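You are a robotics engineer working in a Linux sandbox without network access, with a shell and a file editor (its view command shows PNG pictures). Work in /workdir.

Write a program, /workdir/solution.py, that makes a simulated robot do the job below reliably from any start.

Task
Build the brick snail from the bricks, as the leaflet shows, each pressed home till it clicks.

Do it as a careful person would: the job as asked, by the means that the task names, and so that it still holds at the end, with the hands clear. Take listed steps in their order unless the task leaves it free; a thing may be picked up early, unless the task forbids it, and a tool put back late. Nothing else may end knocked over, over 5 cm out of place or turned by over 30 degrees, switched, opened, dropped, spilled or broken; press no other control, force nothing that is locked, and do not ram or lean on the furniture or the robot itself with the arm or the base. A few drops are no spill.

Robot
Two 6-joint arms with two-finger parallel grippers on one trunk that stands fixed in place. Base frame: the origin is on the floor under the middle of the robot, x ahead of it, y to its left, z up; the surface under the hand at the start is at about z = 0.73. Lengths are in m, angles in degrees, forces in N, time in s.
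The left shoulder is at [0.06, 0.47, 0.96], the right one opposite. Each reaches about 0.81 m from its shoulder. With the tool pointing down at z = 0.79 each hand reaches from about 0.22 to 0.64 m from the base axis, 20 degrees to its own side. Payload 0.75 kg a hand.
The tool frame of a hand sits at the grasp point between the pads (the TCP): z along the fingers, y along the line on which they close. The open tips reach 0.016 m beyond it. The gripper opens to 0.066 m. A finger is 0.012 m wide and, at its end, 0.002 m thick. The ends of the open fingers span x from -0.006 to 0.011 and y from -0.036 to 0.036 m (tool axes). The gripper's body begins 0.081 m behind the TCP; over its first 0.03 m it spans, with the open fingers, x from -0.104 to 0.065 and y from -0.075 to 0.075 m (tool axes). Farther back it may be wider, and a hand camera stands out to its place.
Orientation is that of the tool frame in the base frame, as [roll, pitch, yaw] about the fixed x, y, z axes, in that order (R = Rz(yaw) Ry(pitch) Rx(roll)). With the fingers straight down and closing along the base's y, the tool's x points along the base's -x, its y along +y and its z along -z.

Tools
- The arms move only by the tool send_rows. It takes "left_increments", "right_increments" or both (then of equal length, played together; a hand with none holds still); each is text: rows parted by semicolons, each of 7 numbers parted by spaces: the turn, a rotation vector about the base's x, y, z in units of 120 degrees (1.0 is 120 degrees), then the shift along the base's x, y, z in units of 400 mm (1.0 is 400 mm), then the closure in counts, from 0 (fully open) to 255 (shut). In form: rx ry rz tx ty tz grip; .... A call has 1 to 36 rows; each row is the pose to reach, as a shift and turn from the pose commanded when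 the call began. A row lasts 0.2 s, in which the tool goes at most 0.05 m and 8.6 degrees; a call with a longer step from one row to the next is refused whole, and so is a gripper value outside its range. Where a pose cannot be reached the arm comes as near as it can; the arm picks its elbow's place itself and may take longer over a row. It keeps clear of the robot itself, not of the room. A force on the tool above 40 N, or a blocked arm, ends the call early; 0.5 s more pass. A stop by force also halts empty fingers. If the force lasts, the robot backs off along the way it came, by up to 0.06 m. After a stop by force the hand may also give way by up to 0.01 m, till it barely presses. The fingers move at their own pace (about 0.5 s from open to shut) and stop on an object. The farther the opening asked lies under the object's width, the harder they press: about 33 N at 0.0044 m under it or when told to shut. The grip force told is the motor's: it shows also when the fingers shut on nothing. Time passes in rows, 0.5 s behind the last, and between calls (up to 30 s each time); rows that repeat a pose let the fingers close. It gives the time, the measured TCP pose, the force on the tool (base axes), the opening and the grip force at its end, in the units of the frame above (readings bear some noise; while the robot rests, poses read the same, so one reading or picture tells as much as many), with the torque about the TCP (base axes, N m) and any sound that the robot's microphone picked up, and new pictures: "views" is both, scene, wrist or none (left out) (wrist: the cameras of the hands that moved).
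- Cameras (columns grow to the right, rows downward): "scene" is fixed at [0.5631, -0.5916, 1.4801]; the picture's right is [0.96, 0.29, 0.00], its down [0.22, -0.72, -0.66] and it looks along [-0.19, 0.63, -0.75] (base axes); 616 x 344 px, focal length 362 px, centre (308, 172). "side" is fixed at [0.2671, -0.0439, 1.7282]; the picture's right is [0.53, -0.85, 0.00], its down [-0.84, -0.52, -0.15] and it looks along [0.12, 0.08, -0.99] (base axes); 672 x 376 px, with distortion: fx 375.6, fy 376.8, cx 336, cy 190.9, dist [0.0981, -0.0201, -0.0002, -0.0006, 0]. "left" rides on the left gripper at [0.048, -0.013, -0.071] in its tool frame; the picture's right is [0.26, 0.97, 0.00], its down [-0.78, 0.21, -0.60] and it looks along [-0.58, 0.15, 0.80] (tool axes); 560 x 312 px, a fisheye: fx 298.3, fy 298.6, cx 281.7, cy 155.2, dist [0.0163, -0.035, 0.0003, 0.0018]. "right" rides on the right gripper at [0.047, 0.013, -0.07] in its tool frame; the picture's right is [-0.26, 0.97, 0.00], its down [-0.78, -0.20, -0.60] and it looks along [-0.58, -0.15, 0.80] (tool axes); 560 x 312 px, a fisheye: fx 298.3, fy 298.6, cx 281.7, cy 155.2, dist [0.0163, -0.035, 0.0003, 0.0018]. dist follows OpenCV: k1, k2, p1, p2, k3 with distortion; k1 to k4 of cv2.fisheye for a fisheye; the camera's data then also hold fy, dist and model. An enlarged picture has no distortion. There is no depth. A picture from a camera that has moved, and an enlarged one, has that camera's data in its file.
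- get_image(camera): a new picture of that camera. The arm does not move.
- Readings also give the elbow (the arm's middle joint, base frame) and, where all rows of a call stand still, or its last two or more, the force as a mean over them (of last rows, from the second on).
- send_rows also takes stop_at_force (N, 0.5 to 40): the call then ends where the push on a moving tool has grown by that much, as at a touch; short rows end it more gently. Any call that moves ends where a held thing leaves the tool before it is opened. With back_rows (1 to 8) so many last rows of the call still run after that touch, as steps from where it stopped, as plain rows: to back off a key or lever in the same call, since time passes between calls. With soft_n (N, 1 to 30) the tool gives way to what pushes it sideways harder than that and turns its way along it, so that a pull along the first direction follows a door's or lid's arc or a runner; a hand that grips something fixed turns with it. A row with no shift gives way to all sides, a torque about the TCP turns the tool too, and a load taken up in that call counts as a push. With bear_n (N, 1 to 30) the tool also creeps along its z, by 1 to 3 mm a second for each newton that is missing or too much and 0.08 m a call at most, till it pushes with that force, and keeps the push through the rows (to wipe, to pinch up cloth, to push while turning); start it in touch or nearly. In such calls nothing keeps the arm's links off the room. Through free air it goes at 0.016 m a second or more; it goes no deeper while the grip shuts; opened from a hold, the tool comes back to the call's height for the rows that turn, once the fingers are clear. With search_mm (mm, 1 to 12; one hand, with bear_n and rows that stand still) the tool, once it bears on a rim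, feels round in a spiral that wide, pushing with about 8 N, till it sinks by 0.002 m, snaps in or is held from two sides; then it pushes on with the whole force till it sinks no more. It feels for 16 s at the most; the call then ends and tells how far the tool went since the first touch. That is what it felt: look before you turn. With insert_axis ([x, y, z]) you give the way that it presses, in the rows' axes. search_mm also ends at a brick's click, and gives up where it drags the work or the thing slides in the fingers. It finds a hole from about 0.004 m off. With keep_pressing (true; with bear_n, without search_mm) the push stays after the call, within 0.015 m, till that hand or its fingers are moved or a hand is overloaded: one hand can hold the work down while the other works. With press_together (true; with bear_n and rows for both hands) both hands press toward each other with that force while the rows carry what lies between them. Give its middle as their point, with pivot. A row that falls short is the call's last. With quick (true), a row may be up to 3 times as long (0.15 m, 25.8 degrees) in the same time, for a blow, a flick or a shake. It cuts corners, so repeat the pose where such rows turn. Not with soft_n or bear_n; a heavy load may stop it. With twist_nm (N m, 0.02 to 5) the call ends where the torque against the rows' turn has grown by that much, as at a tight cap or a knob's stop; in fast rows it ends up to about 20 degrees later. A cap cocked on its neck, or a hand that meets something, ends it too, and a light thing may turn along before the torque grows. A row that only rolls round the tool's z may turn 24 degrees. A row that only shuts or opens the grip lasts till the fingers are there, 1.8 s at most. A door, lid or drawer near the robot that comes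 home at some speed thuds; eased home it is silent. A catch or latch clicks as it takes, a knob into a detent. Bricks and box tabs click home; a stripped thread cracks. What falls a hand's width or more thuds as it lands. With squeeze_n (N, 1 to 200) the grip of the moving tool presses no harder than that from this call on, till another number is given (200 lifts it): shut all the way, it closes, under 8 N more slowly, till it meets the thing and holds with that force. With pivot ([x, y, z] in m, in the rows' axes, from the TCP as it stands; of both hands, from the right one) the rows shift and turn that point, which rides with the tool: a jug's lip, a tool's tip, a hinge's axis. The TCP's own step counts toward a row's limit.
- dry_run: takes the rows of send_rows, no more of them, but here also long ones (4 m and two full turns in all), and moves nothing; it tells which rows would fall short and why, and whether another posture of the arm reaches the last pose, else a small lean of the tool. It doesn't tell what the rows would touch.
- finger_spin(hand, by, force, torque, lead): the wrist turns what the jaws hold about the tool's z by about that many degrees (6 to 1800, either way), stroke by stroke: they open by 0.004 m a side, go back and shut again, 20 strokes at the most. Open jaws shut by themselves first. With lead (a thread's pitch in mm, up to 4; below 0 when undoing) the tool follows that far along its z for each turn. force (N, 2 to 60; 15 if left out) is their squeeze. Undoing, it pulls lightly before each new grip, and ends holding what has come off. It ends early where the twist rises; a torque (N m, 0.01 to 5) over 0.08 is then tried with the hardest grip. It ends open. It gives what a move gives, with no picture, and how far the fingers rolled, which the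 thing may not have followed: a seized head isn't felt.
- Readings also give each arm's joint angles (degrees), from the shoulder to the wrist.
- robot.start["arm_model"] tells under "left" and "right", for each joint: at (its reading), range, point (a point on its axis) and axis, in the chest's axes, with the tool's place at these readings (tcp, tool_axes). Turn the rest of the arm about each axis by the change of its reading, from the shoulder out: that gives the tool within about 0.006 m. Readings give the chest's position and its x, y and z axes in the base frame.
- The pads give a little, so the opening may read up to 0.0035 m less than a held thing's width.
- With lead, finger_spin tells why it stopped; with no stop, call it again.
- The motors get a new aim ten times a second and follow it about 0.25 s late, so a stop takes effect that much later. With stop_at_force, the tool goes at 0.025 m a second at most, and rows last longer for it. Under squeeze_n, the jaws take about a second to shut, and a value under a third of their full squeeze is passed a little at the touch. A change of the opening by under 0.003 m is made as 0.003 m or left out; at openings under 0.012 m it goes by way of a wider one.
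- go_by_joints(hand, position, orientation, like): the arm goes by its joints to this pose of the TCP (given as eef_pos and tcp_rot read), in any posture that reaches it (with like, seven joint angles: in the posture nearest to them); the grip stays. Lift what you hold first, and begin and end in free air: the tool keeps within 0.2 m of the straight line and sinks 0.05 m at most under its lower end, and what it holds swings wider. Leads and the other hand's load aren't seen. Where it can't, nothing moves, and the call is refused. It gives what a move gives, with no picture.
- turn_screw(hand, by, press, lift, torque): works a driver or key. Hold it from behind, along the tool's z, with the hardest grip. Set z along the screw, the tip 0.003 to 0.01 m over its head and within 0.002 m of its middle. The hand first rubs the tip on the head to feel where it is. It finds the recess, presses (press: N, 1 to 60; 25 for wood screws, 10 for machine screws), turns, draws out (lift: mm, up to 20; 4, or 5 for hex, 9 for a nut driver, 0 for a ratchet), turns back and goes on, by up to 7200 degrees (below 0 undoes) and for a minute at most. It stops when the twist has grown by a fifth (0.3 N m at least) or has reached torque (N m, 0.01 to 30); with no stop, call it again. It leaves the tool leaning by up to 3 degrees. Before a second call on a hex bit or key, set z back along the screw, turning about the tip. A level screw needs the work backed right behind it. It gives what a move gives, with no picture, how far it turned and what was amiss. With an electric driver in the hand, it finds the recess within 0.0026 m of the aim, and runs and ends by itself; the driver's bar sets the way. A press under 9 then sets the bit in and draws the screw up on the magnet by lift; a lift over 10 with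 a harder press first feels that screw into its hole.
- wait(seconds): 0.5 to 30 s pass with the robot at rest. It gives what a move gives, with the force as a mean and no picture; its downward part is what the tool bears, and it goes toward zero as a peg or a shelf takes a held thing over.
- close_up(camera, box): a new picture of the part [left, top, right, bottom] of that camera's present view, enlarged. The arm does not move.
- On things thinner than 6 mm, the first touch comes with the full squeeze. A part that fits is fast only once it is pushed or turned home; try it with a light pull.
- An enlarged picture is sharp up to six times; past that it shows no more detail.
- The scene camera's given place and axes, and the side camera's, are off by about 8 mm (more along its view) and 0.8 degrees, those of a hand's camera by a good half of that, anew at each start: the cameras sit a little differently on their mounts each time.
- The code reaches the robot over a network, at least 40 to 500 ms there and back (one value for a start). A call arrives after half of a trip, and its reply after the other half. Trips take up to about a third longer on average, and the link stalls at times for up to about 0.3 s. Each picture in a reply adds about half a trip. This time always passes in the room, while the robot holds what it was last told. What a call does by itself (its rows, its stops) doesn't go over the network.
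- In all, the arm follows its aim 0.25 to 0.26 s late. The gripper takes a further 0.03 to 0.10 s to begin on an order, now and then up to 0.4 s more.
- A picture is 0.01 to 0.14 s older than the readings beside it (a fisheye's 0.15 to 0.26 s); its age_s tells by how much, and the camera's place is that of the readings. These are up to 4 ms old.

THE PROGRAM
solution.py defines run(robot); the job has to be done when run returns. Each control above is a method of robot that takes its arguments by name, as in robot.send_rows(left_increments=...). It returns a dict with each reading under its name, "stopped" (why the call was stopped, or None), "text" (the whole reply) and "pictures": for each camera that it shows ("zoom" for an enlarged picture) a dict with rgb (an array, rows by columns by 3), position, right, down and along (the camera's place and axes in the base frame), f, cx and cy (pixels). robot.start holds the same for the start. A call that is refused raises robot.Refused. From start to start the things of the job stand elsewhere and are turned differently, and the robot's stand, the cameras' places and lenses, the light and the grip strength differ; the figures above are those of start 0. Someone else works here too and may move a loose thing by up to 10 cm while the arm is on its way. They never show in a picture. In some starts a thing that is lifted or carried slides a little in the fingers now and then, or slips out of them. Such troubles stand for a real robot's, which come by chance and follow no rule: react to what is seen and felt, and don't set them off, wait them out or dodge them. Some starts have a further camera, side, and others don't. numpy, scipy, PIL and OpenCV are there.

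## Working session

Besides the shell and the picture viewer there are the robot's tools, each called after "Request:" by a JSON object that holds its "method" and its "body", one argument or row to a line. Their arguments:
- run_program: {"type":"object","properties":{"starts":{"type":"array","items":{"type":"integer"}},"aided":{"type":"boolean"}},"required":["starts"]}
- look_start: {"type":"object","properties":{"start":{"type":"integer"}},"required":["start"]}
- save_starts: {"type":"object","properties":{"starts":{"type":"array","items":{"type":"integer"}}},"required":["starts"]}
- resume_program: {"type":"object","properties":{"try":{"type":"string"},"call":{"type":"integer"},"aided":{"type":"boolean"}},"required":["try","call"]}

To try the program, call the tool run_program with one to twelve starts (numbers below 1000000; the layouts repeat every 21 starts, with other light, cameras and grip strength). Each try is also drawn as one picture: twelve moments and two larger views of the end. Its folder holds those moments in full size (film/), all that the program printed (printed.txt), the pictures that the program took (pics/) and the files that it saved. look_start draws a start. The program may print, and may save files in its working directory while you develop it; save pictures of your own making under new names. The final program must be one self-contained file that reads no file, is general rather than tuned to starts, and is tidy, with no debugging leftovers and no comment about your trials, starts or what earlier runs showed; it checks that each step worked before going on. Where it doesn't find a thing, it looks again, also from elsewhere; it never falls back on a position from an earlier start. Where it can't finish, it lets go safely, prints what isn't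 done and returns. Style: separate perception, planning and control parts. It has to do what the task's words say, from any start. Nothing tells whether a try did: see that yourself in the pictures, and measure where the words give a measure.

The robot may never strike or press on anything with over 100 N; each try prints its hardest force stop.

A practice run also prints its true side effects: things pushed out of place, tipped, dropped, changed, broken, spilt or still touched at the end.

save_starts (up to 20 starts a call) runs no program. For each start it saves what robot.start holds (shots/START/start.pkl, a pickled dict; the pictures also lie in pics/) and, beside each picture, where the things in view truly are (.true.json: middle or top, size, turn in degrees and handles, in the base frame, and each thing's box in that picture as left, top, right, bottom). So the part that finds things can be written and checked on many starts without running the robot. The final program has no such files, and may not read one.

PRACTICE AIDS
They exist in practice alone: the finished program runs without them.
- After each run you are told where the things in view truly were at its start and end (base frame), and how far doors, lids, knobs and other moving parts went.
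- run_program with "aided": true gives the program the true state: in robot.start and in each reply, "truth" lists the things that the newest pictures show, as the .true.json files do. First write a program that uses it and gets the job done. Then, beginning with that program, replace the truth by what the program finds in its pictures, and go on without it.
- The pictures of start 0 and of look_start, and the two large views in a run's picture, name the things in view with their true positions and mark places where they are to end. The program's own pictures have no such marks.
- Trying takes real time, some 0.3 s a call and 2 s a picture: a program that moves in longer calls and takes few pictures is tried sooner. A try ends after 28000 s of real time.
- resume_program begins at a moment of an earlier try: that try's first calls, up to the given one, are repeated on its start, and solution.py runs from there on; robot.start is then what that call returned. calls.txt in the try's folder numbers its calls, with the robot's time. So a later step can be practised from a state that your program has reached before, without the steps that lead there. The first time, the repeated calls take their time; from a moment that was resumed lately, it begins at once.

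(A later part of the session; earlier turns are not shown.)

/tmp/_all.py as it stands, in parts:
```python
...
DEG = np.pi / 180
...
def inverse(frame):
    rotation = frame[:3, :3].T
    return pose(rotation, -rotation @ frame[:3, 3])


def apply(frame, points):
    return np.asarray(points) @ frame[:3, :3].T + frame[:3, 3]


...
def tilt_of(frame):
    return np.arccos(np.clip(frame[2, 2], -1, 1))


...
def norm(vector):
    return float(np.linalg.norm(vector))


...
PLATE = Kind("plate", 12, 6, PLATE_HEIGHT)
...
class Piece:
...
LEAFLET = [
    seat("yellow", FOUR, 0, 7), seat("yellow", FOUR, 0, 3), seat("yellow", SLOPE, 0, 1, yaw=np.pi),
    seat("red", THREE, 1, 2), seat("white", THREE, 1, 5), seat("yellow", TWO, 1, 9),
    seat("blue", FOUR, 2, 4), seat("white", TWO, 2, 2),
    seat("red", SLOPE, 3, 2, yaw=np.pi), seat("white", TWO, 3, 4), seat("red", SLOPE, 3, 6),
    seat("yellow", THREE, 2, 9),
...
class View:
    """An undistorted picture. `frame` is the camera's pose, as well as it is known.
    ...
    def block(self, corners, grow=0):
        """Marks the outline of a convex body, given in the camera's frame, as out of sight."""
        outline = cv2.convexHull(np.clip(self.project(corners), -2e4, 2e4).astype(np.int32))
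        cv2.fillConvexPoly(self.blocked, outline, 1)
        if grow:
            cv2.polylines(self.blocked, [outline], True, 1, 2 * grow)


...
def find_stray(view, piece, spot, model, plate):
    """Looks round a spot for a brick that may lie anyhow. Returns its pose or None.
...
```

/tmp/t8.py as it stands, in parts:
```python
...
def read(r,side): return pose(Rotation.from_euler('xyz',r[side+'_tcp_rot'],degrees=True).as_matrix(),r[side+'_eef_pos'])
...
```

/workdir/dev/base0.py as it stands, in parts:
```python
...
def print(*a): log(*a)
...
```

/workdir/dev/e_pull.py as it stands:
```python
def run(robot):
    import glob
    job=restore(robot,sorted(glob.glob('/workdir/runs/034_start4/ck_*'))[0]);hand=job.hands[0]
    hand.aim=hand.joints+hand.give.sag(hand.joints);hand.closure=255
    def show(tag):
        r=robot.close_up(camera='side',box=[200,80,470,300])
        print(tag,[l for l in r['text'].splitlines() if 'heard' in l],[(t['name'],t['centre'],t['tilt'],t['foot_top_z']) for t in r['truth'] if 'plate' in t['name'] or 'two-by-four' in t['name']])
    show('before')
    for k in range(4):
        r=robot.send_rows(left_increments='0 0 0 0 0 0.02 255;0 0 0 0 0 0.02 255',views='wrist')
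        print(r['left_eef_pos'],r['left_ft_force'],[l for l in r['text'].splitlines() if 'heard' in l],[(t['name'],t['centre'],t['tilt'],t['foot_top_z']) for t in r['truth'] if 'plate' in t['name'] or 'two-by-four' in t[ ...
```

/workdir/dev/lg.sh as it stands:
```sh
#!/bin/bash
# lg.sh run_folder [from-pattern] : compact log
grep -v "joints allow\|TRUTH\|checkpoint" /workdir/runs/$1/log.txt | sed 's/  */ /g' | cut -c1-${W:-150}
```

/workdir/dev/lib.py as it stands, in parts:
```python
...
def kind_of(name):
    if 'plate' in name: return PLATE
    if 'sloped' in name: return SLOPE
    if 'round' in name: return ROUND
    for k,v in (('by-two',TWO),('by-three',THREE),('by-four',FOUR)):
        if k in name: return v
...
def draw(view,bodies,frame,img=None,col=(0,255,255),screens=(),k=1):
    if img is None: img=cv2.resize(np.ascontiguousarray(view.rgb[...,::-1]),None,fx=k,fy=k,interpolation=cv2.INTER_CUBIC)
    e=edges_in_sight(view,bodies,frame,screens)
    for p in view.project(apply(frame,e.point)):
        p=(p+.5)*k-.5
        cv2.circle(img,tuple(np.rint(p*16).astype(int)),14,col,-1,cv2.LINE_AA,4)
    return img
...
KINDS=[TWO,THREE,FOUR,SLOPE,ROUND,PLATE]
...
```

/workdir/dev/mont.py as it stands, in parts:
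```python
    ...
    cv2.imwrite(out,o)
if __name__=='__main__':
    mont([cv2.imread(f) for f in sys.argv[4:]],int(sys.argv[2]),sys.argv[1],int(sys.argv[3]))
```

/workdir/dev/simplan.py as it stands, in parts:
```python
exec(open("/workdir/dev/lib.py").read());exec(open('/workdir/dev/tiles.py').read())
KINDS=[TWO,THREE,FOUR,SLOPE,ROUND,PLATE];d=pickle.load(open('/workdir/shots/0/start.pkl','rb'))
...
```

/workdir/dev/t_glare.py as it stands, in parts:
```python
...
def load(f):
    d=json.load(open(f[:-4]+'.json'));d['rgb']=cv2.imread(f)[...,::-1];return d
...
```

```bash
cd /workdir; W=230 dev/lg.sh 037_start8 | grep -n "SETBACK\|SET \|RELAY\|DRAG\|STOP\|HANGS\|TOP\|MEND\|TEXT\|BEYOND\|SEEK\|DROPPED\|TRUE\|SURVEY\|WAY" | cut -c1-250
```

```text
11: SURVEY 15 15 14 of 14 True ['0.79', '0.78', '0.80', '0.76', '0.72', '0.77', '0.75', '0.69', '0.69', '0.69', '0.75', '0.75', '0.73', '0.77', '0.75']
77: SET yellow 2x4 brick attempts 4 heard: click
99:DROPPED yellow 2x4 brick f 1.00 [ 0.426 -0.124 0.776]
100:SETBACK dropped
104: TRUE [('yellow two-by-four brick', [0.427, -0.137, 0.752], 0, 87.0), ('yellow two-by-four brick', [0.419, -0.209, 0.748], 0, 87.0), ('yellow two-by-two brick', [0.528, -0.066, 0.742], 0, 86.0)]
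105: SEEK yellow 2x4 brick [ 0.425 -0.126 0.73 ] (array([ 0.429, -0.125, 0.741]), array([ 0.003, -0.012, 1. ]))
136: SET yellow 2x4 brick attempts 1 heard: click
160:DROPPED yellow 2x2 slope f 0.02 [ 0.267 -0.385 0.775]
161:SETBACK dropped
164: TRUE [('yellow two-by-two sloped brick', [0.252, -0.397, 0.742], 0, -126.0)]
165: SEEK yellow 2x2 slope [ 0.267 -0.384 0.73 ] (array([ 0.256, -0.39 , 0.731]), array([ 0.014, -0.001, 1. ]))
168:RELAY yellow 2x2 slope [ 0.256 -0.39 0.73 ] [0. 0. 1.] right 0.65 0.0476 lean [ 0.259 -0. ]
213: SET yellow 2x2 slope attempts 1 heard: click
228:RELAY red 2x3 brick [0.416 0.128 0.73 ] [0. 0. 1.] left 0.03 0.0636 lean [-0. -0.]
242:DROPPED red 2x3 brick f 0.84 [0.346 0.025 0.766]
243:SETBACK dropped
247: TRUE [('red two-by-three brick', [0.331, 0.02, 0.742], 0, 38.0), ('red two-by-two sloped brick', [0.289, -0.09, 0.742], 0, -73.0), ('red two-by-two sloped brick', [0.246, -0.026, 0.742], 0, 92.0)]
248: SEEK red 2x3 brick [0.346 0.025 0.73 ] (array([0.325, 0.035, 0.731]), array([-0.002, 0.01 , 1. ]))
303: SET red 2x3 brick attempts 4 heard: click
323:DROPPED white 2x3 brick f 1.00 [ 0.421 -0.167 0.796]
324:SETBACK dropped
328: TRUE [('white two-by-three brick', [0.482, -0.185, 0.745], 163, 92.0), ('white two-by-two brick', [0.323, -0.214, 0.742], 0, -65.0)]
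329: SEEK white 2x3 brick [ 0.42 -0.167 0.73 ] (array([ 0.466, -0.172, 0.749]), array([ 0.067, 0.979, -0.193]))
332:RELAY white 2x3 brick [ 0.466 -0.172 0.749] [ 0.067 0.979 -0.193] right 2.17 0.0636 lean [-0. -0.981]
359:RELAY white 2x3 brick [ 0.522 -0.201 0.747] [ 0.005 0.982 -0.19 ] right 0.13 0.0636 lean [-0. -0.829]
388:SETBACK the white 2x3 brick is not where it was seen
396: SURVEY 10 10 9 of 10 True ['0.74', '0.76', '0.73', '0.75', '0.69', '0.70', '0.75', '0.72', '0.76', '0.77']
400: SURVEY 10 10 9 of 10 True ['0.42', '0.73', '0.73', '0.64', '0.62', '0.73', '0.66', '0.63', '0.67', '0.70']
408: SURVEY 0 10 9 of 10 True []
417: SURVEY 3 10 9 of 10 True ['0.70', '0.64', '0.55']
422: SURVEY 5 10 9 of 10 True ['0.53', '0.55', '0.71', '0.71', '0.76']
429: SURVEY 2 10 9 of 10 True ['0.59', '0.69']
432: SURVEY 0 10 9 of 10 True []
444: SURVEY 0 10 9 of 10 True []
449: SURVEY 8 10 9 of 10 True ['0.68', '0.81', '0.64', '0.76', '0.77', '0.69', '0.55', '0.58']
458: SURVEY 9 11 9 of 10 True ['0.66', '0.77', '0.76', '0.70', '0.80', '0.78', '0.67', '0.56', '0.68']
465: SURVEY 2 11 9 of 10 True ['0.74', '0.70']
474: SURVEY 0 11 9 of 10 True []
482: TRUE [('white two-by-three brick', [0.53, -0.232, 0.746], 90, -161.0)]
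483: SEEK white 2x3 brick [ 0.528 -0.21 0.73 ] (array([ 0.54 , -0.228, 0.745]), array([-0.011, 1. , -0.006]))
486:RELAY white 2x3 brick [ 0.54 -0.228 0.745] [-0.011 1. -0.006] right 2.28 0.0636 lean [-0. -1.]
505:RELAY white 2x3 brick [ 0.518 -0.28 0.749] [-0.004 1. -0.01 ] right 0.80 0.0636 lean [-0. -0.504]
560: SET white 2x3 brick attempts 1 heard: click
567:RELAY yellow 2x2 brick [ 0.535 -0.05 0.73 ] [0. 0. 1.] right 1.46 0.0476 lean [0.423 0. ]
581:DROPPED yellow 2x2 brick f 0.54 [ 0.539 -0.186 0.767]
582:SETBACK dropped
586: TRUE [('yellow two-by-two sloped brick', [0.423, -0.103, 0.748], 0, 87.0), ('yellow two-by-four brick', [0.42, -0.151, 0.748], 0, 87.0), ('yellow two-by-four brick', [0.417, -0.214, 0.748], 0, 87.0), ('yellow two-by-two brick', [
587: SEEK yellow 2x2 brick [ 0.539 -0.185 0.73 ] (array([ 0.522, -0.211, 0.745]), array([-0.008, 1. , -0.019]))
590:RELAY yellow 2x2 brick [ 0.522 -0.211 0.745] [-0.008 1. -0.019] right 2.12 0.0476 lean [-0. -1.]
610:RELAY yellow 2x2 brick [ 0.505 -0.278 0.744] [ 0.001 1. -0.02 ] right 1.41 0.0476 lean [-0. -0.512]
662: SET yellow 2x2 brick attempts 1 heard: click
682:DROPPED blue 2x4 brick f 0.83 [ 0.399 -0.173 0.806]
683:SETBACK dropped
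687: TRUE [('blue two-by-four brick', [0.351, -0.183, 0.743], 177, -80.0)]
688: SEEK blue 2x4 brick [ 0.399 -0.173 0.73 ] (array([ 0.353, -0.166, 0.751]), array([-0.065, -0.07 , -0.995]))
691:SETBACK the blue 2x4 brick cannot be taken where it lies
698: SURVEY 8 8 7 of 7 True ['0.73', '0.76', '0.73', '0.73', '0.68', '0.70', '0.76', '0.77']
703:RELAY blue 2x4 brick [ 0.353 -0.166 0.751] [-0.065 -0.07 -0.995] right 2.64 0.0376 lean [-0.66 -0. ]
722:RELAY blue 2x4 brick [ 0.325 -0.295 0.768] [ 0.999 -0.011 -0.052] right 0.17 0.0476 lean [-0.743 -0. ]
767: SET blue 2x4 brick attempts 1 heard: click
816: SET white 2x2 brick attempts 3 heard: click
853: SET red 2x2 slope attempts 2 heard: click
862:RELAY white 2x2 brick [0.552 0.008 0.73 ] [0. 0. 1.] left 1.75 0.0476 lean [-0. -0.5]
888:DROPPED white 2x2 brick f 1.00 [ 0.333 -0.015 0.774]
889:SETBACK dropped
894: TRUE [('white two-by-two brick', [0.319, -0.021, 0.742], 0, -48.0), ('white two-by-two brick', [0.418, -0.124, 0.787], 0, -3.0)]
895: SEEK white 2x2 brick [ 0.334 -0.015 0.73 ] (array([ 0.322, -0.005, 0.728]), array([0.029, 0.015, 0.999]))
928: SET white 2x2 brick attempts 2 heard: click
935:RELAY red 2x2 slope [ 0.25 -0.016 0.73 ] [0. 0. 1.] right 2.76 0.049600000000000005 lean [0. 0.174]
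949:DROPPED red 2x2 slope f 1.00 [ 0.282 -0.131 0.769]
950:SETBACK dropped
954: TRUE [('red two-by-three brick', [0.415, -0.132, 0.767], 0, 87.0), ('red two-by-two sloped brick', [0.416, -0.124, 0.806], 0, 87.0), ('red two-by-two sloped brick', [0.246, -0.137, 0.742], 0, 72.0)]
955: SEEK red 2x2 slope [ 0.282 -0.131 0.73 ] (array([ 0.248, -0.124, 0.73 ]), array([-0.01 , -0.005, 1. ]))
958:RELAY red 2x2 slope [ 0.248 -0.124 0.73 ] [0. 0. 1.] right 2.46 0.0476 lean [-0.423 0. ]
999: SET red 2x2 slope attempts 1 heard: click
1007:RELAY yellow 2x3 brick [0.622 0.124 0.73 ] [0. 0. 1.] left 1.60 0.0636 lean [-0. -0.5]
1033:DROPPED yellow 2x3 brick f 0.91 [ 0.354 -0.008 0.778]
1034:SETBACK dropped
1042: TRUE [('yellow two-by-two sloped brick', [0.415, -0.108, 0.748], 0, 87.0), ('yellow two-by-three brick', [0.341, -0.024, 0.742], 0, 43.0)]
1043: SEEK yellow 2x3 brick [ 0.354 -0.007 0.73 ] (array([ 0.349, -0.014, 0.721]), array([-0.022, 0.018, 1. ]))
1093: SET yellow 2x3 brick attempts 3 heard: click
1163: SET black round attempts 4 heard: click
1171:RELAY black round [0.549 0.1 0.73 ] [0. 0. 1.] left 0.40 0.0316 lean [ 0.224 -0.129]
1189:DROPPED black round f 0.96 [ 0.356 -0.031 0.769]
1190:SETBACK dropped
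1195: TRUE [('black round brick', [0.35, -0.112, 0.738], 90, -174.0)]
1196: SEEK black round [ 0.357 -0.031 0.73 ] (array([ 0.361, -0.102, 0.735]), array([-0.028, 0.999, -0.031]))
1199:SETBACK the black round cannot be taken where it lies
1207: SURVEY 1 1 0 of 0 True ['0.73']
1211:SETBACK the black round cannot be taken where it lies
1216: SURVEY 1 1 0 of 0 True ['0.73']
1220:SETBACK the black round cannot be taken where it lies
1225: SURVEY 1 1 0 of 0 True ['0.73']
1229:SETBACK the black round cannot be taken where it lies
1234: SURVEY 1 1 0 of 0 True ['0.73']
1238:SETBACK the black round cannot be taken where it lies
1243: SURVEY 1 1 0 of 0 True ['0.73']
1247:SETBACK the black round cannot be taken where it lies
1252: SURVEY 1 1 0 of 0 True ['0.73']
1256:SETBACK the black round cannot be taken where it lies
```

```bash
cd /workdir && for r in 037_start12 037_start13; do echo == $r; W=400 dev/lg.sh $r | grep -n "SETBACK\|SET \|RELAY\|DRAG\|STOP\|HANGS\|TOP\|MEND\|TEXT\|BEYOND\|SEEK\|DROPPED\|TRUE\|WAY\|pop\|thud" | sed 's/two-by-//g; s/ brick//g; s/array//g' | cut -c1-230; done
```

```text
== 037_start12
82: SET yellow 2x4 attempts 3 heard: click
97:RELAY yellow 2x4 [ 0.324 -0.191 0.73 ] [0. 0. 1.] right 0.05 0.0476 lean [0. 0.]
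111:DROPPED yellow 2x4 f 0.53 [ 0.302 -0.094 0.768]
112:SETBACK dropped
116: TRUE [('yellow two sloped', [0.341, -0.123, 0.742], 0, 126.0), ('yellow four', [0.299, -0.099, 0.742], 0, -125.0)]
117: SEEK yellow 2x4 [ 0.302 -0.094 0.73 ] (([ 0.298, -0.103, 0.727]), ([-0.016, -0.003, 1. ]))
121:RELAY yellow 2x4 [ 0.298 -0.103 0.73 ] [0. 0. 1.] right 1.47 0.041600000000000005 lean [0.259 0. ]
183: SET yellow 2x4 attempts 3 heard: click
191:RELAY yellow 2x2 slope [ 0.333 -0.112 0.73 ] [0. 0. 1.] right 0.15 0.0476 lean [0. 0.]
228:DROPPED yellow 2x2 slope f 0.21 [0.328 0.003 0.774]
229:SETBACK dropped
238: TRUE [('yellow two sloped', [0.335, 0.001, 0.742], 0, -21.0), ('yellow four', [0.392, 0.11, 0.748], 0, -69.0)]
239: SEEK yellow 2x2 slope [0.327 0.004 0.73 ] (([0.401, 0.103, 0.769]), ([-0.547, 0.008, -0.837]))
242:RELAY yellow 2x2 slope [0.401 0.103 0.769] [-0.547 0.008 -0.837] right 0.82 0.0476 lean [ 0.979 -0. ]
257:SETBACK the yellow 2x2 slope does not lie as it was seen
261: TRUE [('yellow two sloped', [0.335, 0.001, 0.742], 0, -21.0), ('yellow four', [0.368, 0.17, 0.748], 0, 111.0), ('yellow four', [0.392, 0.11, 0.748], 0, -69.0)]
262: SEEK yellow 2x2 slope [0.391 0.122 0.73 ] (([0.394, 0.094, 0.739]), ([-0.01 , -0.011, 1. ]))
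265:RELAY yellow 2x2 slope [0.394 0.094 0.739] [-0.01 -0.011 1. ] left 0.03 0.0476 lean [-0. 0.]
309:SETBACK the plate is not where it was seen
465: SET yellow 2x2 slope attempts 1 heard: click
485:DROPPED red 2x3 f 0.00 [0.263 0.287 0.774]
486:SETBACK dropped
489: TRUE [('red three', [0.256, 0.293, 0.742], 0, -27.0)]
490: SEEK red 2x3 [0.263 0.286 0.73 ] (([0.25 , 0.285, 0.73 ]), ([0.011, 0.015, 1. ]))
521: SET red 2x3 attempts 1 heard: click
530:RELAY white 2x3 [ 0.648 -0.241 0.73 ] [0. 0. 1.] right 0.71 0.0636 lean [-0. -0.342]
580: SET white 2x3 attempts 1 heard: click
631: SET yellow 2x2 attempts 4 heard: click
639:RELAY blue 2x4 [ 0.512 -0.146 0.73 ] [0. 0. 1.] right 0.22 0.0476 lean [0. 0.]
687: SET blue 2x4 attempts 2 heard: click
695:RELAY white 2x2 [ 0.267 -0.279 0.73 ] [0. 0. 1.] right 0.06 0.0476 lean [0. 0.]
711:DROPPED white 2x2 f 0.58 [ 0.27 -0.119 0.766]
712:SETBACK dropped
716: TRUE [('white two', [0.268, -0.108, 0.742], 0, -74.0)]
717: SEEK white 2x2 [ 0.27 -0.119 0.73 ] (([ 0.263, -0.113, 0.728]), ([-0.009, -0.004, 1. ]))
721:RELAY white 2x2 [ 0.263 -0.113 0.73 ] [0. 0. 1.] right 0.13 0.0476 lean [0. 0.]
773: SET white 2x2 attempts 2 heard: click
780:RELAY red 2x2 slope [0.276 0.117 0.73 ] [0. 0. 1.] left 0.03 0.0476 lean [0. 0.]
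821: SET red 2x2 slope attempts 1 heard: click
828:SETBACK no loose white 2x2 is to be seen
841:RELAY white 2x2 [0.547 0.048 0.73 ] [0. 0. 1.] left 1.48 0.0476 lean [-0. -0.423]
857:DROPPED white 2x2 f 1.00 [0.41 0.06 0.765]
858:SETBACK dropped
868: TRUE [('white three', [0.437, 0.179, 0.767], 0, -36.0), ('white two', [0.419, 0.058, 0.742], 0, 132.0)]
869: SEEK white 2x2 [0.41 0.06 0.73] (([0.42 , 0.057, 0.727]), ([0.033, 0.012, 0.999]))
905: SET white 2x2 attempts 2 heard: click
913:RELAY red 2x2 slope [ 0.531 -0.244 0.73 ] [0. 0. 1.] right 0.19 0.0476 lean [0. 0.]
927:DROPPED red 2x2 slope f 0.50 [ 0.424 -0.117 0.769]
928:SETBACK dropped
936: TRUE [('red two sloped', [0.43, -0.095, 0.742], 0, -13.0)]
937: SEEK red 2x2 slope [ 0.425 -0.117 0.73 ] (([ 0.431, -0.092, 0.728]), ([-0.007, 0.006, 1. ]))
940:RELAY red 2x2 slope [ 0.431 -0.092 0.73 ] [0. 0. 1.] right 0.14 0.0476 lean [0. 0.]
992: SET red 2x2 slope attempts 1 heard: click
1041: SET yellow 2x3 attempts 4 heard: click
1061:DROPPED black round f 0.65 [0.47 0.195 0.832]
1062:SETBACK dropped
1067: TRUE [('black round', [0.585, 0.181, 0.742], 0, 137.0), ('black round', [0.473, 0.198, 0.752], 0, -59.0)]
1068: SEEK black round [0.47 0.195 0.73 ] (([0.478, 0.194, 0.754]), ([ 0.061, -0.103, -0.993]))
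1071:RELAY black round [0.478 0.194 0.754] [ 0.061 -0.103 -0.993] left 1.27 0.031216184999134585 lean [-0.352 0.609]
1092:RELAY black round [0.314 0.258 0.74 ] [ 0.504 -0.855 0.126] left 0.59 0.031216184999134585 lean [-0.285 0.494]
1123:SETBACK the black round is not where it was seen
1216:RELAY black round [0.585 0.177 0.73 ] [0. 0. 1.] left 0.31 0.0316 lean [ 0.15 -0.087]
1256: SOUND heard: pop
1265:SETBACK a of the model has come loose
1378: MEND yellow 2x3 heard: click
1407: SET black round attempts 2 heard: click
1414:SETBACK no loose black round is to be seen
1509: TRUE [('black round', [0.318, 0.276, 0.742], 180, -161.0)]
1510: SEEK black round [0.318 0.269 0.73 ] (([0.318, 0.271, 0.752]), ([-0.001, -0.014, -1. ]))
1513:RELAY black round [0.318 0.271 0.752] [-0.001 -0.014 -1. ] left 4.04 0.03121618499913458 lean [-0.437 0.757]
1529:DROPPED black round f 0.87 [0.318 0.162 0.837]
1530: SOUND heard: thud
1531:SETBACK dropped
1535: TRUE [('black round', [0.354, 0.037, 0.742], 0, 168.0)]
1536: SEEK black round [0.318 0.161 0.73 ] None
1540: TRUE [('black round', [0.354, 0.037, 0.742], 0, 168.0)]
1541: SEEK black round [0.318 0.161 0.73 ] None
1581: SET black round attempts 1 heard: click
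== 037_start13
36:DROPPED yellow 2x4 f 0.49 [ 0.333 -0.132 0.769]
37:SETBACK dropped
41: TRUE [('yellow four', [0.339, -0.139, 0.748], 12, 47.0)]
42: SEEK yellow 2x4 [ 0.333 -0.132 0.73 ] (([ 0.34 , -0.125, 0.757]), ([-0.108, 0.025, -0.994]))
45:RELAY yellow 2x4 [ 0.34 -0.125 0.757] [-0.108 0.025 -0.994] right 1.31 0.0476 lean [-0.399 -0. ]
64:RELAY yellow 2x4 [ 0.514 -0.236 0.772] [ 0.995 0.008 -0.101] right 0.24 0.0476 lean [-0.775 -0. ]
71:SETBACK the yellow 2x4 does not lie as it was seen
73: TRUE [('yellow four', [0.515, -0.237, 0.763], 84, 110.0), ('yellow four', [0.539, -0.142, 0.742], 0, 9.0)]
74: SEEK yellow 2x4 [ 0.514 -0.236 0.73 ] (([ 0.529, -0.269, 0.754]), ([-0.004, 0.015, -1. ]))
77:RELAY yellow 2x4 [ 0.529 -0.269 0.754] [-0.004 0.015 -1. ] right 0.12 0.0476 lean [ 0.71 -0. ]
96:RELAY yellow 2x4 [ 0.548 -0.268 0.769] [-1. -0.014 0.01 ] right 2.29 0.0476 lean [ 1. -0.]
115:RELAY yellow 2x4 [ 0.536 -0.246 0.763] [-1. -0.001 0.009] right 2.29 0.0476 lean [ 1. -0.]
136:RELAY yellow 2x4 [ 0.536 -0.24 0.763] [-1. -0. 0.009] right 0.43 0.0476 lean [ 0.61 -0. ]
143:SETBACK the yellow 2x4 does not lie as it was seen
145: TRUE [('yellow four', [0.526, -0.243, 0.762], 90, -170.0), ('yellow four', [0.539, -0.142, 0.742], 0, 9.0)]
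146: SEEK yellow 2x4 [ 0.536 -0.24 0.73 ] (([ 0.516, -0.242, 0.762]), ([-1. , -0.014, -0.003]))
149:RELAY yellow 2x4 [ 0.516 -0.242 0.762] [-1. -0.014 -0.003] right 2.14 0.0476 lean [ 1. -0.]
166:RELAY yellow 2x4 [ 0.519 -0.231 0.763] [-1. -0. -0.005] right 0.79 0.0476 lean [ 0.5 -0. ]
175:SETBACK the yellow 2x4 does not lie as it was seen
177: TRUE [('yellow four', [0.525, -0.235, 0.762], 90, 110.0), ('yellow four', [0.539, -0.142, 0.742], 0, 9.0)]
178: SEEK yellow 2x4 [ 0.519 -0.231 0.73 ] None
182: TRUE [('yellow four', [0.525, -0.235, 0.762], 90, 110.0), ('yellow four', [0.539, -0.142, 0.742], 0, 9.0)]
183: SEEK yellow 2x4 [ 0.519 -0.231 0.73 ] (([ 0.508, -0.213, 0.763]), ([-1. , 0.01 , -0.017]))
186:RELAY yellow 2x4 [ 0.508 -0.213 0.763] [-1. 0.01 -0.017] right 0.79 0.0476 lean [ 0.51 -0. ]
196:SETBACK the yellow 2x4 does not lie as it was seen
199: TRUE [('yellow four', [0.525, -0.235, 0.762], 90, 110.0), ('yellow four', [0.539, -0.142, 0.742], 0, 9.0)]
200: SEEK yellow 2x4 [ 0.508 -0.213 0.73 ] (([ 0.527, -0.232, 0.745]), ([ 0. , 1. , -0.002]))
203:RELAY yellow 2x4 [ 0.527 -0.232 0.745] [ 0. 1. -0.002] right 0.04 0.039599999999999996 lean [-0.707 -0.707]
210:SETBACK the yellow 2x4 does not lie as it was seen
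212: TRUE [('yellow four', [0.525, -0.235, 0.762], 90, 110.0), ('yellow four', [0.539, -0.142, 0.742], 0, 9.0)]
213: SEEK yellow 2x4 [ 0.527 -0.232 0.73 ] (([ 0.512, -0.237, 0.761]), ([-1. , 0.003, -0.003]))
216:RELAY yellow 2x4 [ 0.512 -0.237 0.761] [-1. 0.003 -0.003] right 2.28 0.0476 lean [ 1. -0.]
237:RELAY yellow 2x4 [ 0.503 -0.231 0.763] [-1. 0.002 -0.007] right 2.28 0.0476 lean [ 1. -0.]
262:RELAY yellow 2x4 [ 0.505 -0.224 0.764] [-1. 0.002 -0.011] right 0.59 0.0476 lean [ 0.621 -0. ]
312: SET yellow 2x4 attempts 1 heard: click
332:DROPPED yellow 2x4 f 1.00 [ 0.382 -0.123 0.779]
333:SETBACK dropped
337: TRUE [('yellow four', [0.396, -0.194, 0.748], 0, -93.0), ('yellow four', [0.398, -0.125, 0.752], 0, 87.0), ('yellow three', [0.432, 0.005, 0.742], 0, 28.0)]
338: SEEK yellow 2x4 [ 0.382 -0.123 0.73 ] (([ 0.38 , -0.123, 0.742]), ([-0.001, -0.007, 1. ]))
369: SET yellow 2x4 attempts 1 heard: click
408: SET yellow 2x2 slope attempts 2 heard: click
423:RELAY red 2x3 [0.553 0.04 0.73 ] [0. 0. 1.] left 2.29 0.0636 lean [-0. -0.574]
467: SET red 2x3 attempts 1 heard: click
487:DROPPED white 2x3 f 1.00 [ 0.373 -0.157 0.796]
488:SETBACK dropped
493: TRUE [('white three', [0.385, -0.16, 0.771], 0, 86.0)]
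494: SEEK white 2x3 [ 0.373 -0.157 0.73 ] (([ 0.374, -0.155, 0.762]), ([ 0.002, -0.009, 1. ]))
523: SET white 2x3 attempts 1 heard: click
531:RELAY yellow 2x2 [0.398 0.111 0.73 ] [0. 0. 1.] left 0.09 0.0476 lean [-0. -0.087]
573: SET yellow 2x2 attempts 1 heard: click
593:DROPPED blue 2x4 f 1.00 [ 0.383 -0.15 0.816]
594:SETBACK dropped
602: TRUE [('blue four', [0.395, -0.156, 0.791], 0, -93.0)]
603: SEEK blue 2x4 [ 0.383 -0.15 0.73 ] (([ 0.387, -0.149, 0.778]), ([ 0.011, -0.007, 1. ]))
640: SET blue 2x4 attempts 1 heard: click
671: SET white 2x2 attempts 1 heard: click
702: SET red 2x2 slope attempts 1 heard: click
739: SET white 2x2 attempts 2 heard: click
747:RELAY red 2x2 slope [0.378 0.246 0.73 ] [0. 0. 1.] left 0.05 0.0476 lean [0. 0.]
801: SET red 2x2 slope attempts 2 heard: click
812: BEYOND [52.524 68.886 32.298 -0.632 76.876 25.649]
814:RELAY yellow 2x3 [0.426 0.007 0.73 ] [0. 0. 1.] left 0.19 0.0636 lean [-0. -0.174]
832:DROPPED yellow 2x3 f 0.81 [ 0.323 -0.002 0.767]
833:SETBACK dropped
837: TRUE [('yellow two sloped', [0.396, -0.084, 0.748], 0, 87.0), ('yellow four', [0.394, -0.132, 0.748], 0, 87.0), ('yellow three', [0.327, -0.005, 0.742], 0, 33.0)]
838: SEEK yellow 2x3 [ 0.324 -0.003 0.73 ] (([ 0.323, -0.004, 0.729]), ([0.003, 0.004, 1. ]))
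866: SET yellow 2x3 attempts 1 heard: click
874:RELAY black round [0.302 0.111 0.73 ] [0. 0. 1.] left 0.01 0.0316 lean [ 0. -0.]
905:DROPPED black round f 0.64 [ 0.335 -0.154 0.833]
906: SOUND heard: thud
907:SETBACK dropped
911: TRUE [('black round', [0.252, -0.108, 0.738], 90, 47.0)]
912: SEEK black round [ 0.335 -0.154 0.73 ] None
918: TRUE [('black round', [0.252, -0.108, 0.738], 90, 47.0)]
919: SEEK black round [ 0.335 -0.154 0.73 ] None
1003:RELAY black round [0.543 0.131 0.73 ] [0. 0. 1.] left 0.17 0.0316 lean [ 0.123 -0.123]
1049: SET black round attempts 1 heard: click
1056:SETBACK no loose black round is to be seen
1140: TRUE [('black round', [0.252, -0.108, 0.738], 90, 47.0)]
1141: SEEK black round [ 0.248 -0.106 0.73 ] (([ 0.251, -0.111, 0.735]), ([-0.132, 0.991, -0.018]))
1144:RELAY black round [ 0.251 -0.111 0.735] [-0.132 0.991 -0.018] right 3.73 0.03127903188174498 lean [ 0.259 -0.966]
1161:RELAY black round [ 0.285 -0.181 0.737] [-0.259 0.966 -0.021] right 1.10 0.03127903188174498 lean [ 0.187 -0.697]
1174: TEXT stopped in row 5 (right hand): the force on the tool passed its limit at 49 N (the readings are from after the stop); the commanded pose is now the measured one
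1175: STOPPED stopped in row 5 (right hand): the force on the tool passed its limit at 49 N (the readings are from after the stop); the commanded pose is now the measured one [-10.58, -8.34, 40.74] [ 0.333 2.274 -1.111 0.903 0.457
1176:SETBACK the right arm was stopped: stopped in row 5 (right hand): the force on the tool passed its limit at 49 N (the readings are from after the stop); the commanded pose is now the measured one
1189:RELAY black round [ 0.28 -0.175 0.735] [-0.251 0.956 -0.152] right 2.78 0.03127903188174498 lean [ 0.256 -0.955]
1209:RELAY black round [ 0.285 -0.228 0.74 ] [-0.253 0.955 -0.155] right 0.62 0.03127903188174498 lean [ 0.209 -0.781]
1241:DROPPED black round f 0.90 [ 0.381 -0.244 0.832]
1242: SOUND heard: thud
1243:SETBACK dropped
1247: TRUE [('black round', [0.381, -0.234, 0.806], 1, 24.0), ('black round', [0.448, -0.305, 0.738], 90, -136.0)]
1248: SEEK black round [ 0.381 -0.244 0.73 ] (([ 0.435, -0.297, 0.738]), ([-0.002, 0.994, -0.106]))
1251:RELAY black round [ 0.435 -0.297 0.738] [-0.002 0.994 -0.106] right 1.05 0.0313 lean [-0. -0.778]
1284:SETBACK the fingers do not get down to the black round
1296:RELAY black round [ 0.437 -0.296 0.737] [ 0.034 0.982 -0.184] right 2.85 0.0313 lean [-0. -0.983]
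1313:RELAY black round [ 0.392 -0.31 0.743] [ 0. 0.982 -0.189] right 0.37 0.0313 lean [-0. -0.828]
1324:SETBACK the black round does not lie as it was seen
1327: TRUE [('black round', [0.381, -0.234, 0.806], 1, 24.0), ('black round', [0.399, -0.318, 0.738], 90, -160.0)]
1328: SEEK black round [ 0.389 -0.308 0.73 ] (([ 0.401, -0.324, 0.732]), ([ 0.048, 0.999, -0. ]))
1331:SETBACK the black round cannot be taken where it lies
1342:SETBACK the black round cannot be taken where it lies
1351:SETBACK the black round cannot be taken where it lies
```

```bash
cd /workdir && cat > dev/t_stray.py <<'EOF'
exec(open('/workdir/dev/lib.py').read())
def load_sv(path):
    d=pickle.load(open(path,'rb'));F=d['frame']
    v=View(dict(rgb=d['rgb'],f=d['f'],cx=d['centre'][0]+.5,cy=d['centre'][1]+.5,right=F[:3,0],down=F[:3,1],along=F[:3,2],position=F[:3,3]));v.blocked=d['blocked'].copy()
    d['piece']=Piece(d['piece'][0],KINDS[d['piece'][1]],None);d['model']=PLATE.alone+[(LEAFLET[k].kind,LEAFLET[k].pose) for k in d['built']]
    d['loose']=[Piece(c,KINDS[k],p) for c,k,p in d['loose']]
    for o in d['loose']: v.block(apply(inverse(v.frame)@o.pose,o.kind.outline),grow=8)
    t=path.replace('sv_','st_');T=pickle.load(open(t,'rb')) if os.path.exists(t) else []
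    d['true']=[x for x in T if d['piece'].colour in x['name'] and kind_of(x['name']) is d['piece'].kind and norm(np.array(x['centre'][:2])-d['spot'][:2])<.15 and not(x['tilt']<2 and min(abs(x['centre'][2]-z) for z in(.748,.767,.7865,.806))<.0012)]
    return v,d
def one(path):
    v,d=load_sv(path);find_stray.all.clear();t0=time.time()
    f=find_stray(v,d['piece'],d['spot'],d['model'],d['plate']);k=d['piece'].kind
    A=sorted(find_stray.all,key=lambda a:-a[0]);U=[]
    for a in A:
        p=v.frame@a[1].pose
        if not any(norm(p[2,:3]-(v.frame@u[1].pose)[2,:3])<.3 and norm(apply(p,k.outline).mean(0)-apply(v.frame@u[1].pose,k.outline).mean(0))<.008 for u in U): U.append(a)
    s='%s %s T%s -> %s | '%(path[14:].replace('start','').replace('.pkl',''),d['piece'],[(x['tilt'],x['centre'][2]) for x in d['true']],None if f is None else '%d z%.3f'%(tilt_of(f)/DEG,apply(f,k.outline)[:,2].min()))
    s+=' ; '.join('w%.0f s%.2f n%d t%d c%.1f'%(a[0],a[1].score,a[1].count,tilt_of(v.frame@a[1].pose)/DEG,a[2]) for a in U[:3])
    img=draw(v,d['model'],d['plate'],col=(255,255,0))
    if f is not None: img=draw(v,k.alone,inverse(v.frame)@f,img,(255,0,255))
    img[v.blocked>0]//=2
    cv2.imwrite('/tmp/sv/'+path[14:].replace('/','_').replace('.pkl','.jpg'),img)
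    return s+' %.0fs'%(time.time()-t0)
if __name__=='__main__':
    os.makedirs('/tmp/sv',exist_ok=True)
    from multiprocessing import Pool
    P=[p for a in sys.argv[1:] for p in sorted(glob.glob('/workdir/runs/'+a))]
    with Pool(2) as pool:
        for s in pool.imap(one,P): print(s,flush=True)
EOF
python3 dev/t_stray.py '037*/sv_*' | sed 's/ brick//'; cat dev/mont.py
```

```text
037_12/sv_017 yellow 2x4 T[(0, 0.742)] -> 0 z0.726 | w132 s0.82 n297 t0 c0.1 ; w55 s0.84 n116 t177 c0.1 ; w39 s0.51 n291 t0 c0.1 3s
037_12/sv_033 yellow 2x2 slope T[(0, 0.742)] -> 146 z0.751 | w83 s0.38 n93 t89 c0.1 ; w81 s0.59 n61 t146 c0.0 ; w67 s0.39 n89 t99 c0.1 3s
037_12/sv_036 yellow 2x2 slope T[(0, 0.742)] -> 0 z0.738 | w13 s0.80 n91 t0 c0.1 ; w6 s0.90 n64 t1 c0.0 ; w2 s0.91 n64 t0 c0.0 4s
037_12/sv_064 red 2x3 T[(0, 0.742)] -> 1 z0.729 | w102 s0.72 n291 t1 c0.1 ; w47 s0.85 n99 t179 c0.1 ; w25 s0.46 n285 t0 c0.1 3s
037_12/sv_096 white 2x2 T[(0, 0.742)] -> 0 z0.728 | w84 s0.73 n230 t0 c0.3 ; w37 s0.73 n102 t178 c0.3 ; w16 s0.57 n81 t79 c0.3 2s
037_12/sv_116 white 2x2 T[(0, 0.742)] -> 1 z0.727 | w56 s0.45 n81 t166 c1.0 ; w49 s0.57 n230 t1 c0.3 ; w44 s0.27 n97 t84 c1.0 2s
037_12/sv_126 red 2x2 slope T[(0, 0.742)] -> 0 z0.728 | w54 s0.70 n163 t0 c0.1 ; w10 s0.46 n98 t88 c0.1 ; w10 s0.48 n77 t142 c0.1 3s
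037_12/sv_144 black round T[(0, 0.742), (0, 0.752)] -> 173 z0.730 | w14 s0.70 n33 t173 c0.5 ; w12 s0.62 n46 t169 c0.6 ; w7 s0.46 n17 t86 c0.7 2s
037_12/sv_201 black round T[(180, 0.742)] -> 179 z0.728 | w20 s0.82 n46 t179 c0.4 ; w16 s0.56 n77 t13 c0.5 ; w15 s0.68 n46 t101 c0.4 2s
037_12/sv_204 black round T[(0, 0.742)] -> None | w0 s0.00 n0 t90 c9.0 ; w-1 s0.60 n19 t90 c0.7 ; w-2 s0.53 n14 t95 c0.7 2s
037_12/sv_205 black round T[(0, 0.742)] -> None | w0 s0.00 n0 t90 c9.0 ; w0 s0.00 n0 t90 c9.0 ; w0 s0.00 n0 t179 c9.0 2s
037_13/sv_005 yellow 2x4 T[(12, 0.748)] -> 173 z0.730 | w57 s0.60 n105 t173 c0.1 ; w34 s0.40 n100 t88 c0.1 ; w33 s0.53 n105 t170 c0.0 4s
037_13/sv_009 yellow 2x4 T[(84, 0.763), (0, 0.742)] -> 179 z0.730 | w63 s0.77 n157 t0 c2.0 ; w56 s0.85 n117 t179 c0.0 ; w38 s0.72 n111 t77 c0.0 3s
037_13/sv_017 yellow 2x4 T[(90, 0.762), (0, 0.742)] -> 90 z0.730 | w60 s0.81 n138 t90 c0.0 ; w26 s0.56 n138 t179 c0.0 ; w18 s0.50 n138 t178 c0.0 4s
037_13/sv_021 yellow 2x4 T[(90, 0.762), (0, 0.742)] -> None | w160 s0.80 n373 t4 c2.0 ; w85 s0.58 n364 t4 c2.0 ; w53 s0.50 n394 t10 c2.0 3s
037_13/sv_022 yellow 2x4 T[(90, 0.762), (0, 0.742)] -> 90 z0.731 | w46 s0.82 n97 t90 c0.0 ; w45 s0.82 n96 t89 c0.0 ; w26 s0.58 n114 t177 c0.0 4s
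037_13/sv_024 yellow 2x4 T[(90, 0.762), (0, 0.742)] -> 90 z0.729 | w36 s0.64 n138 t90 c0.0 ; w33 s0.61 n138 t90 c0.0 ; w23 s0.54 n138 t178 c0.0 4s
037_13/sv_026 yellow 2x4 T[(90, 0.762), (0, 0.742)] -> 90 z0.730 | w52 s0.74 n138 t90 c0.0 ; w17 s0.48 n138 t91 c0.0 ; w12 s0.45 n138 t91 c0.0 4s
037_13/sv_041 yellow 2x4 T[(0, 0.752)] -> 0 z0.742 | w247 s0.81 n379 t0 c0.1 ; w135 s0.84 n123 t179 c0.1 ; w131 s0.58 n394 t0 c0.0 5s
037_13/sv_063 white 2x3 T[(0, 0.771)] -> 0 z0.762 | w212 s0.74 n312 t0 c0.1 ; w147 s0.81 n120 t179 c0.1 ; w69 s0.46 n120 t177 c0.1 6s
037_13/sv_079 blue 2x4 T[(0, 0.791)] -> 0 z0.777 | w254 s0.67 n381 t0 c0.1 ; w243 s0.49 n138 t85 c2.0 ; w203 s0.52 n138 t169 c2.0 5s
037_13/sv_115 yellow 2x3 T[(0, 0.742)] -> 0 z0.729 | w108 s0.74 n291 t0 c0.0 ; w48 s0.86 n99 t179 c0.0 ; w32 s0.67 n99 t100 c0.0 4s
037_13/sv_125 black round T[(90, 0.738)] -> None | w0 s0.00 n0 t90 c9.0 ; w0 s0.00 n0 t90 c9.0 ; w0 s0.00 n0 t90 c9.0 2s
037_13/sv_126 black round T[(90, 0.738)] -> None | w0 s0.00 n0 t90 c9.0 ; w0 s0.00 n0 t90 c9.0 ; w0 s0.00 n0 t90 c9.0 2s
037_13/sv_158 black round T[(90, 0.738)] -> 91 z0.727 | w18 s0.80 n46 t91 c0.2 ; w11 s0.61 n46 t160 c0.2 ; w9 s0.58 n45 t89 c0.2 1s
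037_13/sv_170 black round T[(90, 0.738)] -> 96 z0.729 | w18 s0.76 n46 t96 c0.2 ; w0 s0.00 n0 t90 c9.0 ; w0 s0.00 n0 t90 c9.0 2s
037_13/sv_178 black round T[(90, 0.738)] -> 90 z0.724 | w17 s0.75 n46 t90 c0.2 ; w-1 s0.35 n46 t90 c0.3 ; w-2 s0.33 n46 t169 c0.3 2s
037_8/sv_015 yellow 2x4 T[(0, 0.752)] -> 0 z0.740 | w245 s0.84 n394 t0 c0.1 ; w123 s0.85 n138 t178 c0.1 ; w103 s0.63 n364 t0 c0.1 5s
037_8/sv_023 yellow 2x2 slope T[(0, 0.742)] -> 0 z0.731 | w53 s0.70 n158 t0 c0.1 ; w19 s0.55 n93 t76 c0.1 ; w17 s0.53 n98 t153 c0.1 3s
037_8/sv_034 red 2x3 T[(0, 0.742)] -> 0 z0.731 | w113 s0.73 n312 t0 c0.0 ; w53 s0.81 n120 t179 c0.0 ; w23 s0.48 n41 t93 c1.8 3s
037_8/sv_046 white 2x3 T[(163, 0.745)] -> 101 z0.728 | w17 s0.68 n76 t101 c0.1 ; w6 s0.74 n91 t4 c1.0 ; w0 s0.00 n0 t0 c9.0 3s
037_8/sv_064 white 2x3 T[(90, 0.746)] -> 90 z0.729 | w67 s0.85 n192 t0 c1.0 ; w37 s0.80 n88 t90 c0.1 ; w27 s0.59 n120 t91 c0.1 4s
037_8/sv_077 yellow 2x2 T[(90, 0.746)] -> 91 z0.728 | w38 s0.74 n102 t91 c0.0 ; w21 s0.56 n102 t160 c0.0 ; w16 s0.57 n81 t175 c1.2 2s
037_8/sv_090 blue 2x4 T[(177, 0.743)] -> 174 z0.725 | w32 s0.76 n73 t174 c0.0 ; w21 s0.61 n73 t89 c0.0 ; w12 s0.46 n86 t84 c0.0 8s
037_8/sv_117 white 2x2 T[(0, 0.742)] -> 1 z0.727 | w72 s0.68 n230 t1 c0.0 ; w30 s0.66 n102 t177 c0.0 ; w23 s0.60 n212 t0 c1.0 2s
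037_8/sv_126 red 2x2 slope T[(0, 0.742)] -> 0 z0.730 | w61 s0.75 n163 t0 c0.1 ; w15 s0.58 n68 t90 c0.1 ; w13 s0.49 n114 t86 c0.1 3s
037_8/sv_137 yellow 2x3 T[(0, 0.742)] -> 1 z0.721 | w105 s0.70 n312 t1 c0.0 ; w63 s0.50 n120 t174 c0.1 ; w56 s0.85 n120 t178 c0.0 4s
037_8/sv_156 black round T[(90, 0.738)] -> 91 z0.727 | w23 s0.87 n46 t91 c0.2 ; w18 s0.76 n46 t158 c0.1 ; w8 s0.49 n78 t20 c0.2 2s
import sys,cv2,numpy as np
def mont(ims,cols,out,size=None):
    if size: ims=[cv2.resize(i,(size,int(size*i.shape[0]/i.shape[1])),interpolation=cv2.INTER_AREA) for i in ims]
    h=max(i.shape[0] for i in ims);w=max(i.shape[1] for i in ims)
    rows=(len(ims)+cols-1)//cols
    o=np.zeros((rows*h,cols*w,3),np.uint8)
    for k,i in enumerate(ims): o[k//cols*h:k//cols*h+i.shape[0],k%cols*w:k%cols*w+i.shape[1]]=i
    cv2.imwrite(out,o)
if __name__=='__main__':
    mont([cv2.imread(f) for f in sys.argv[4:]],int(sys.argv[2]),sys.argv[1],int(sys.argv[3]))
```

```bash
cd /tmp/sv && python3 /workdir/dev/mont.py /tmp/m.jpg 4 420 037_start12_sv_033.jpg 037_start12_sv_036.jpg 037_start12_sv_144.jpg 037_start12_sv_201.jpg 037_start13_sv_005.jpg 037_start13_sv_009.jpg 037_start13_sv_021.jpg 037_start13_sv_024.jpg 037_start8_sv_046.jpg 037_start8_sv_090.jpg 037_start8_sv_156.jpg 037_start13_sv_125.jpg
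```

```text
(no output)
```

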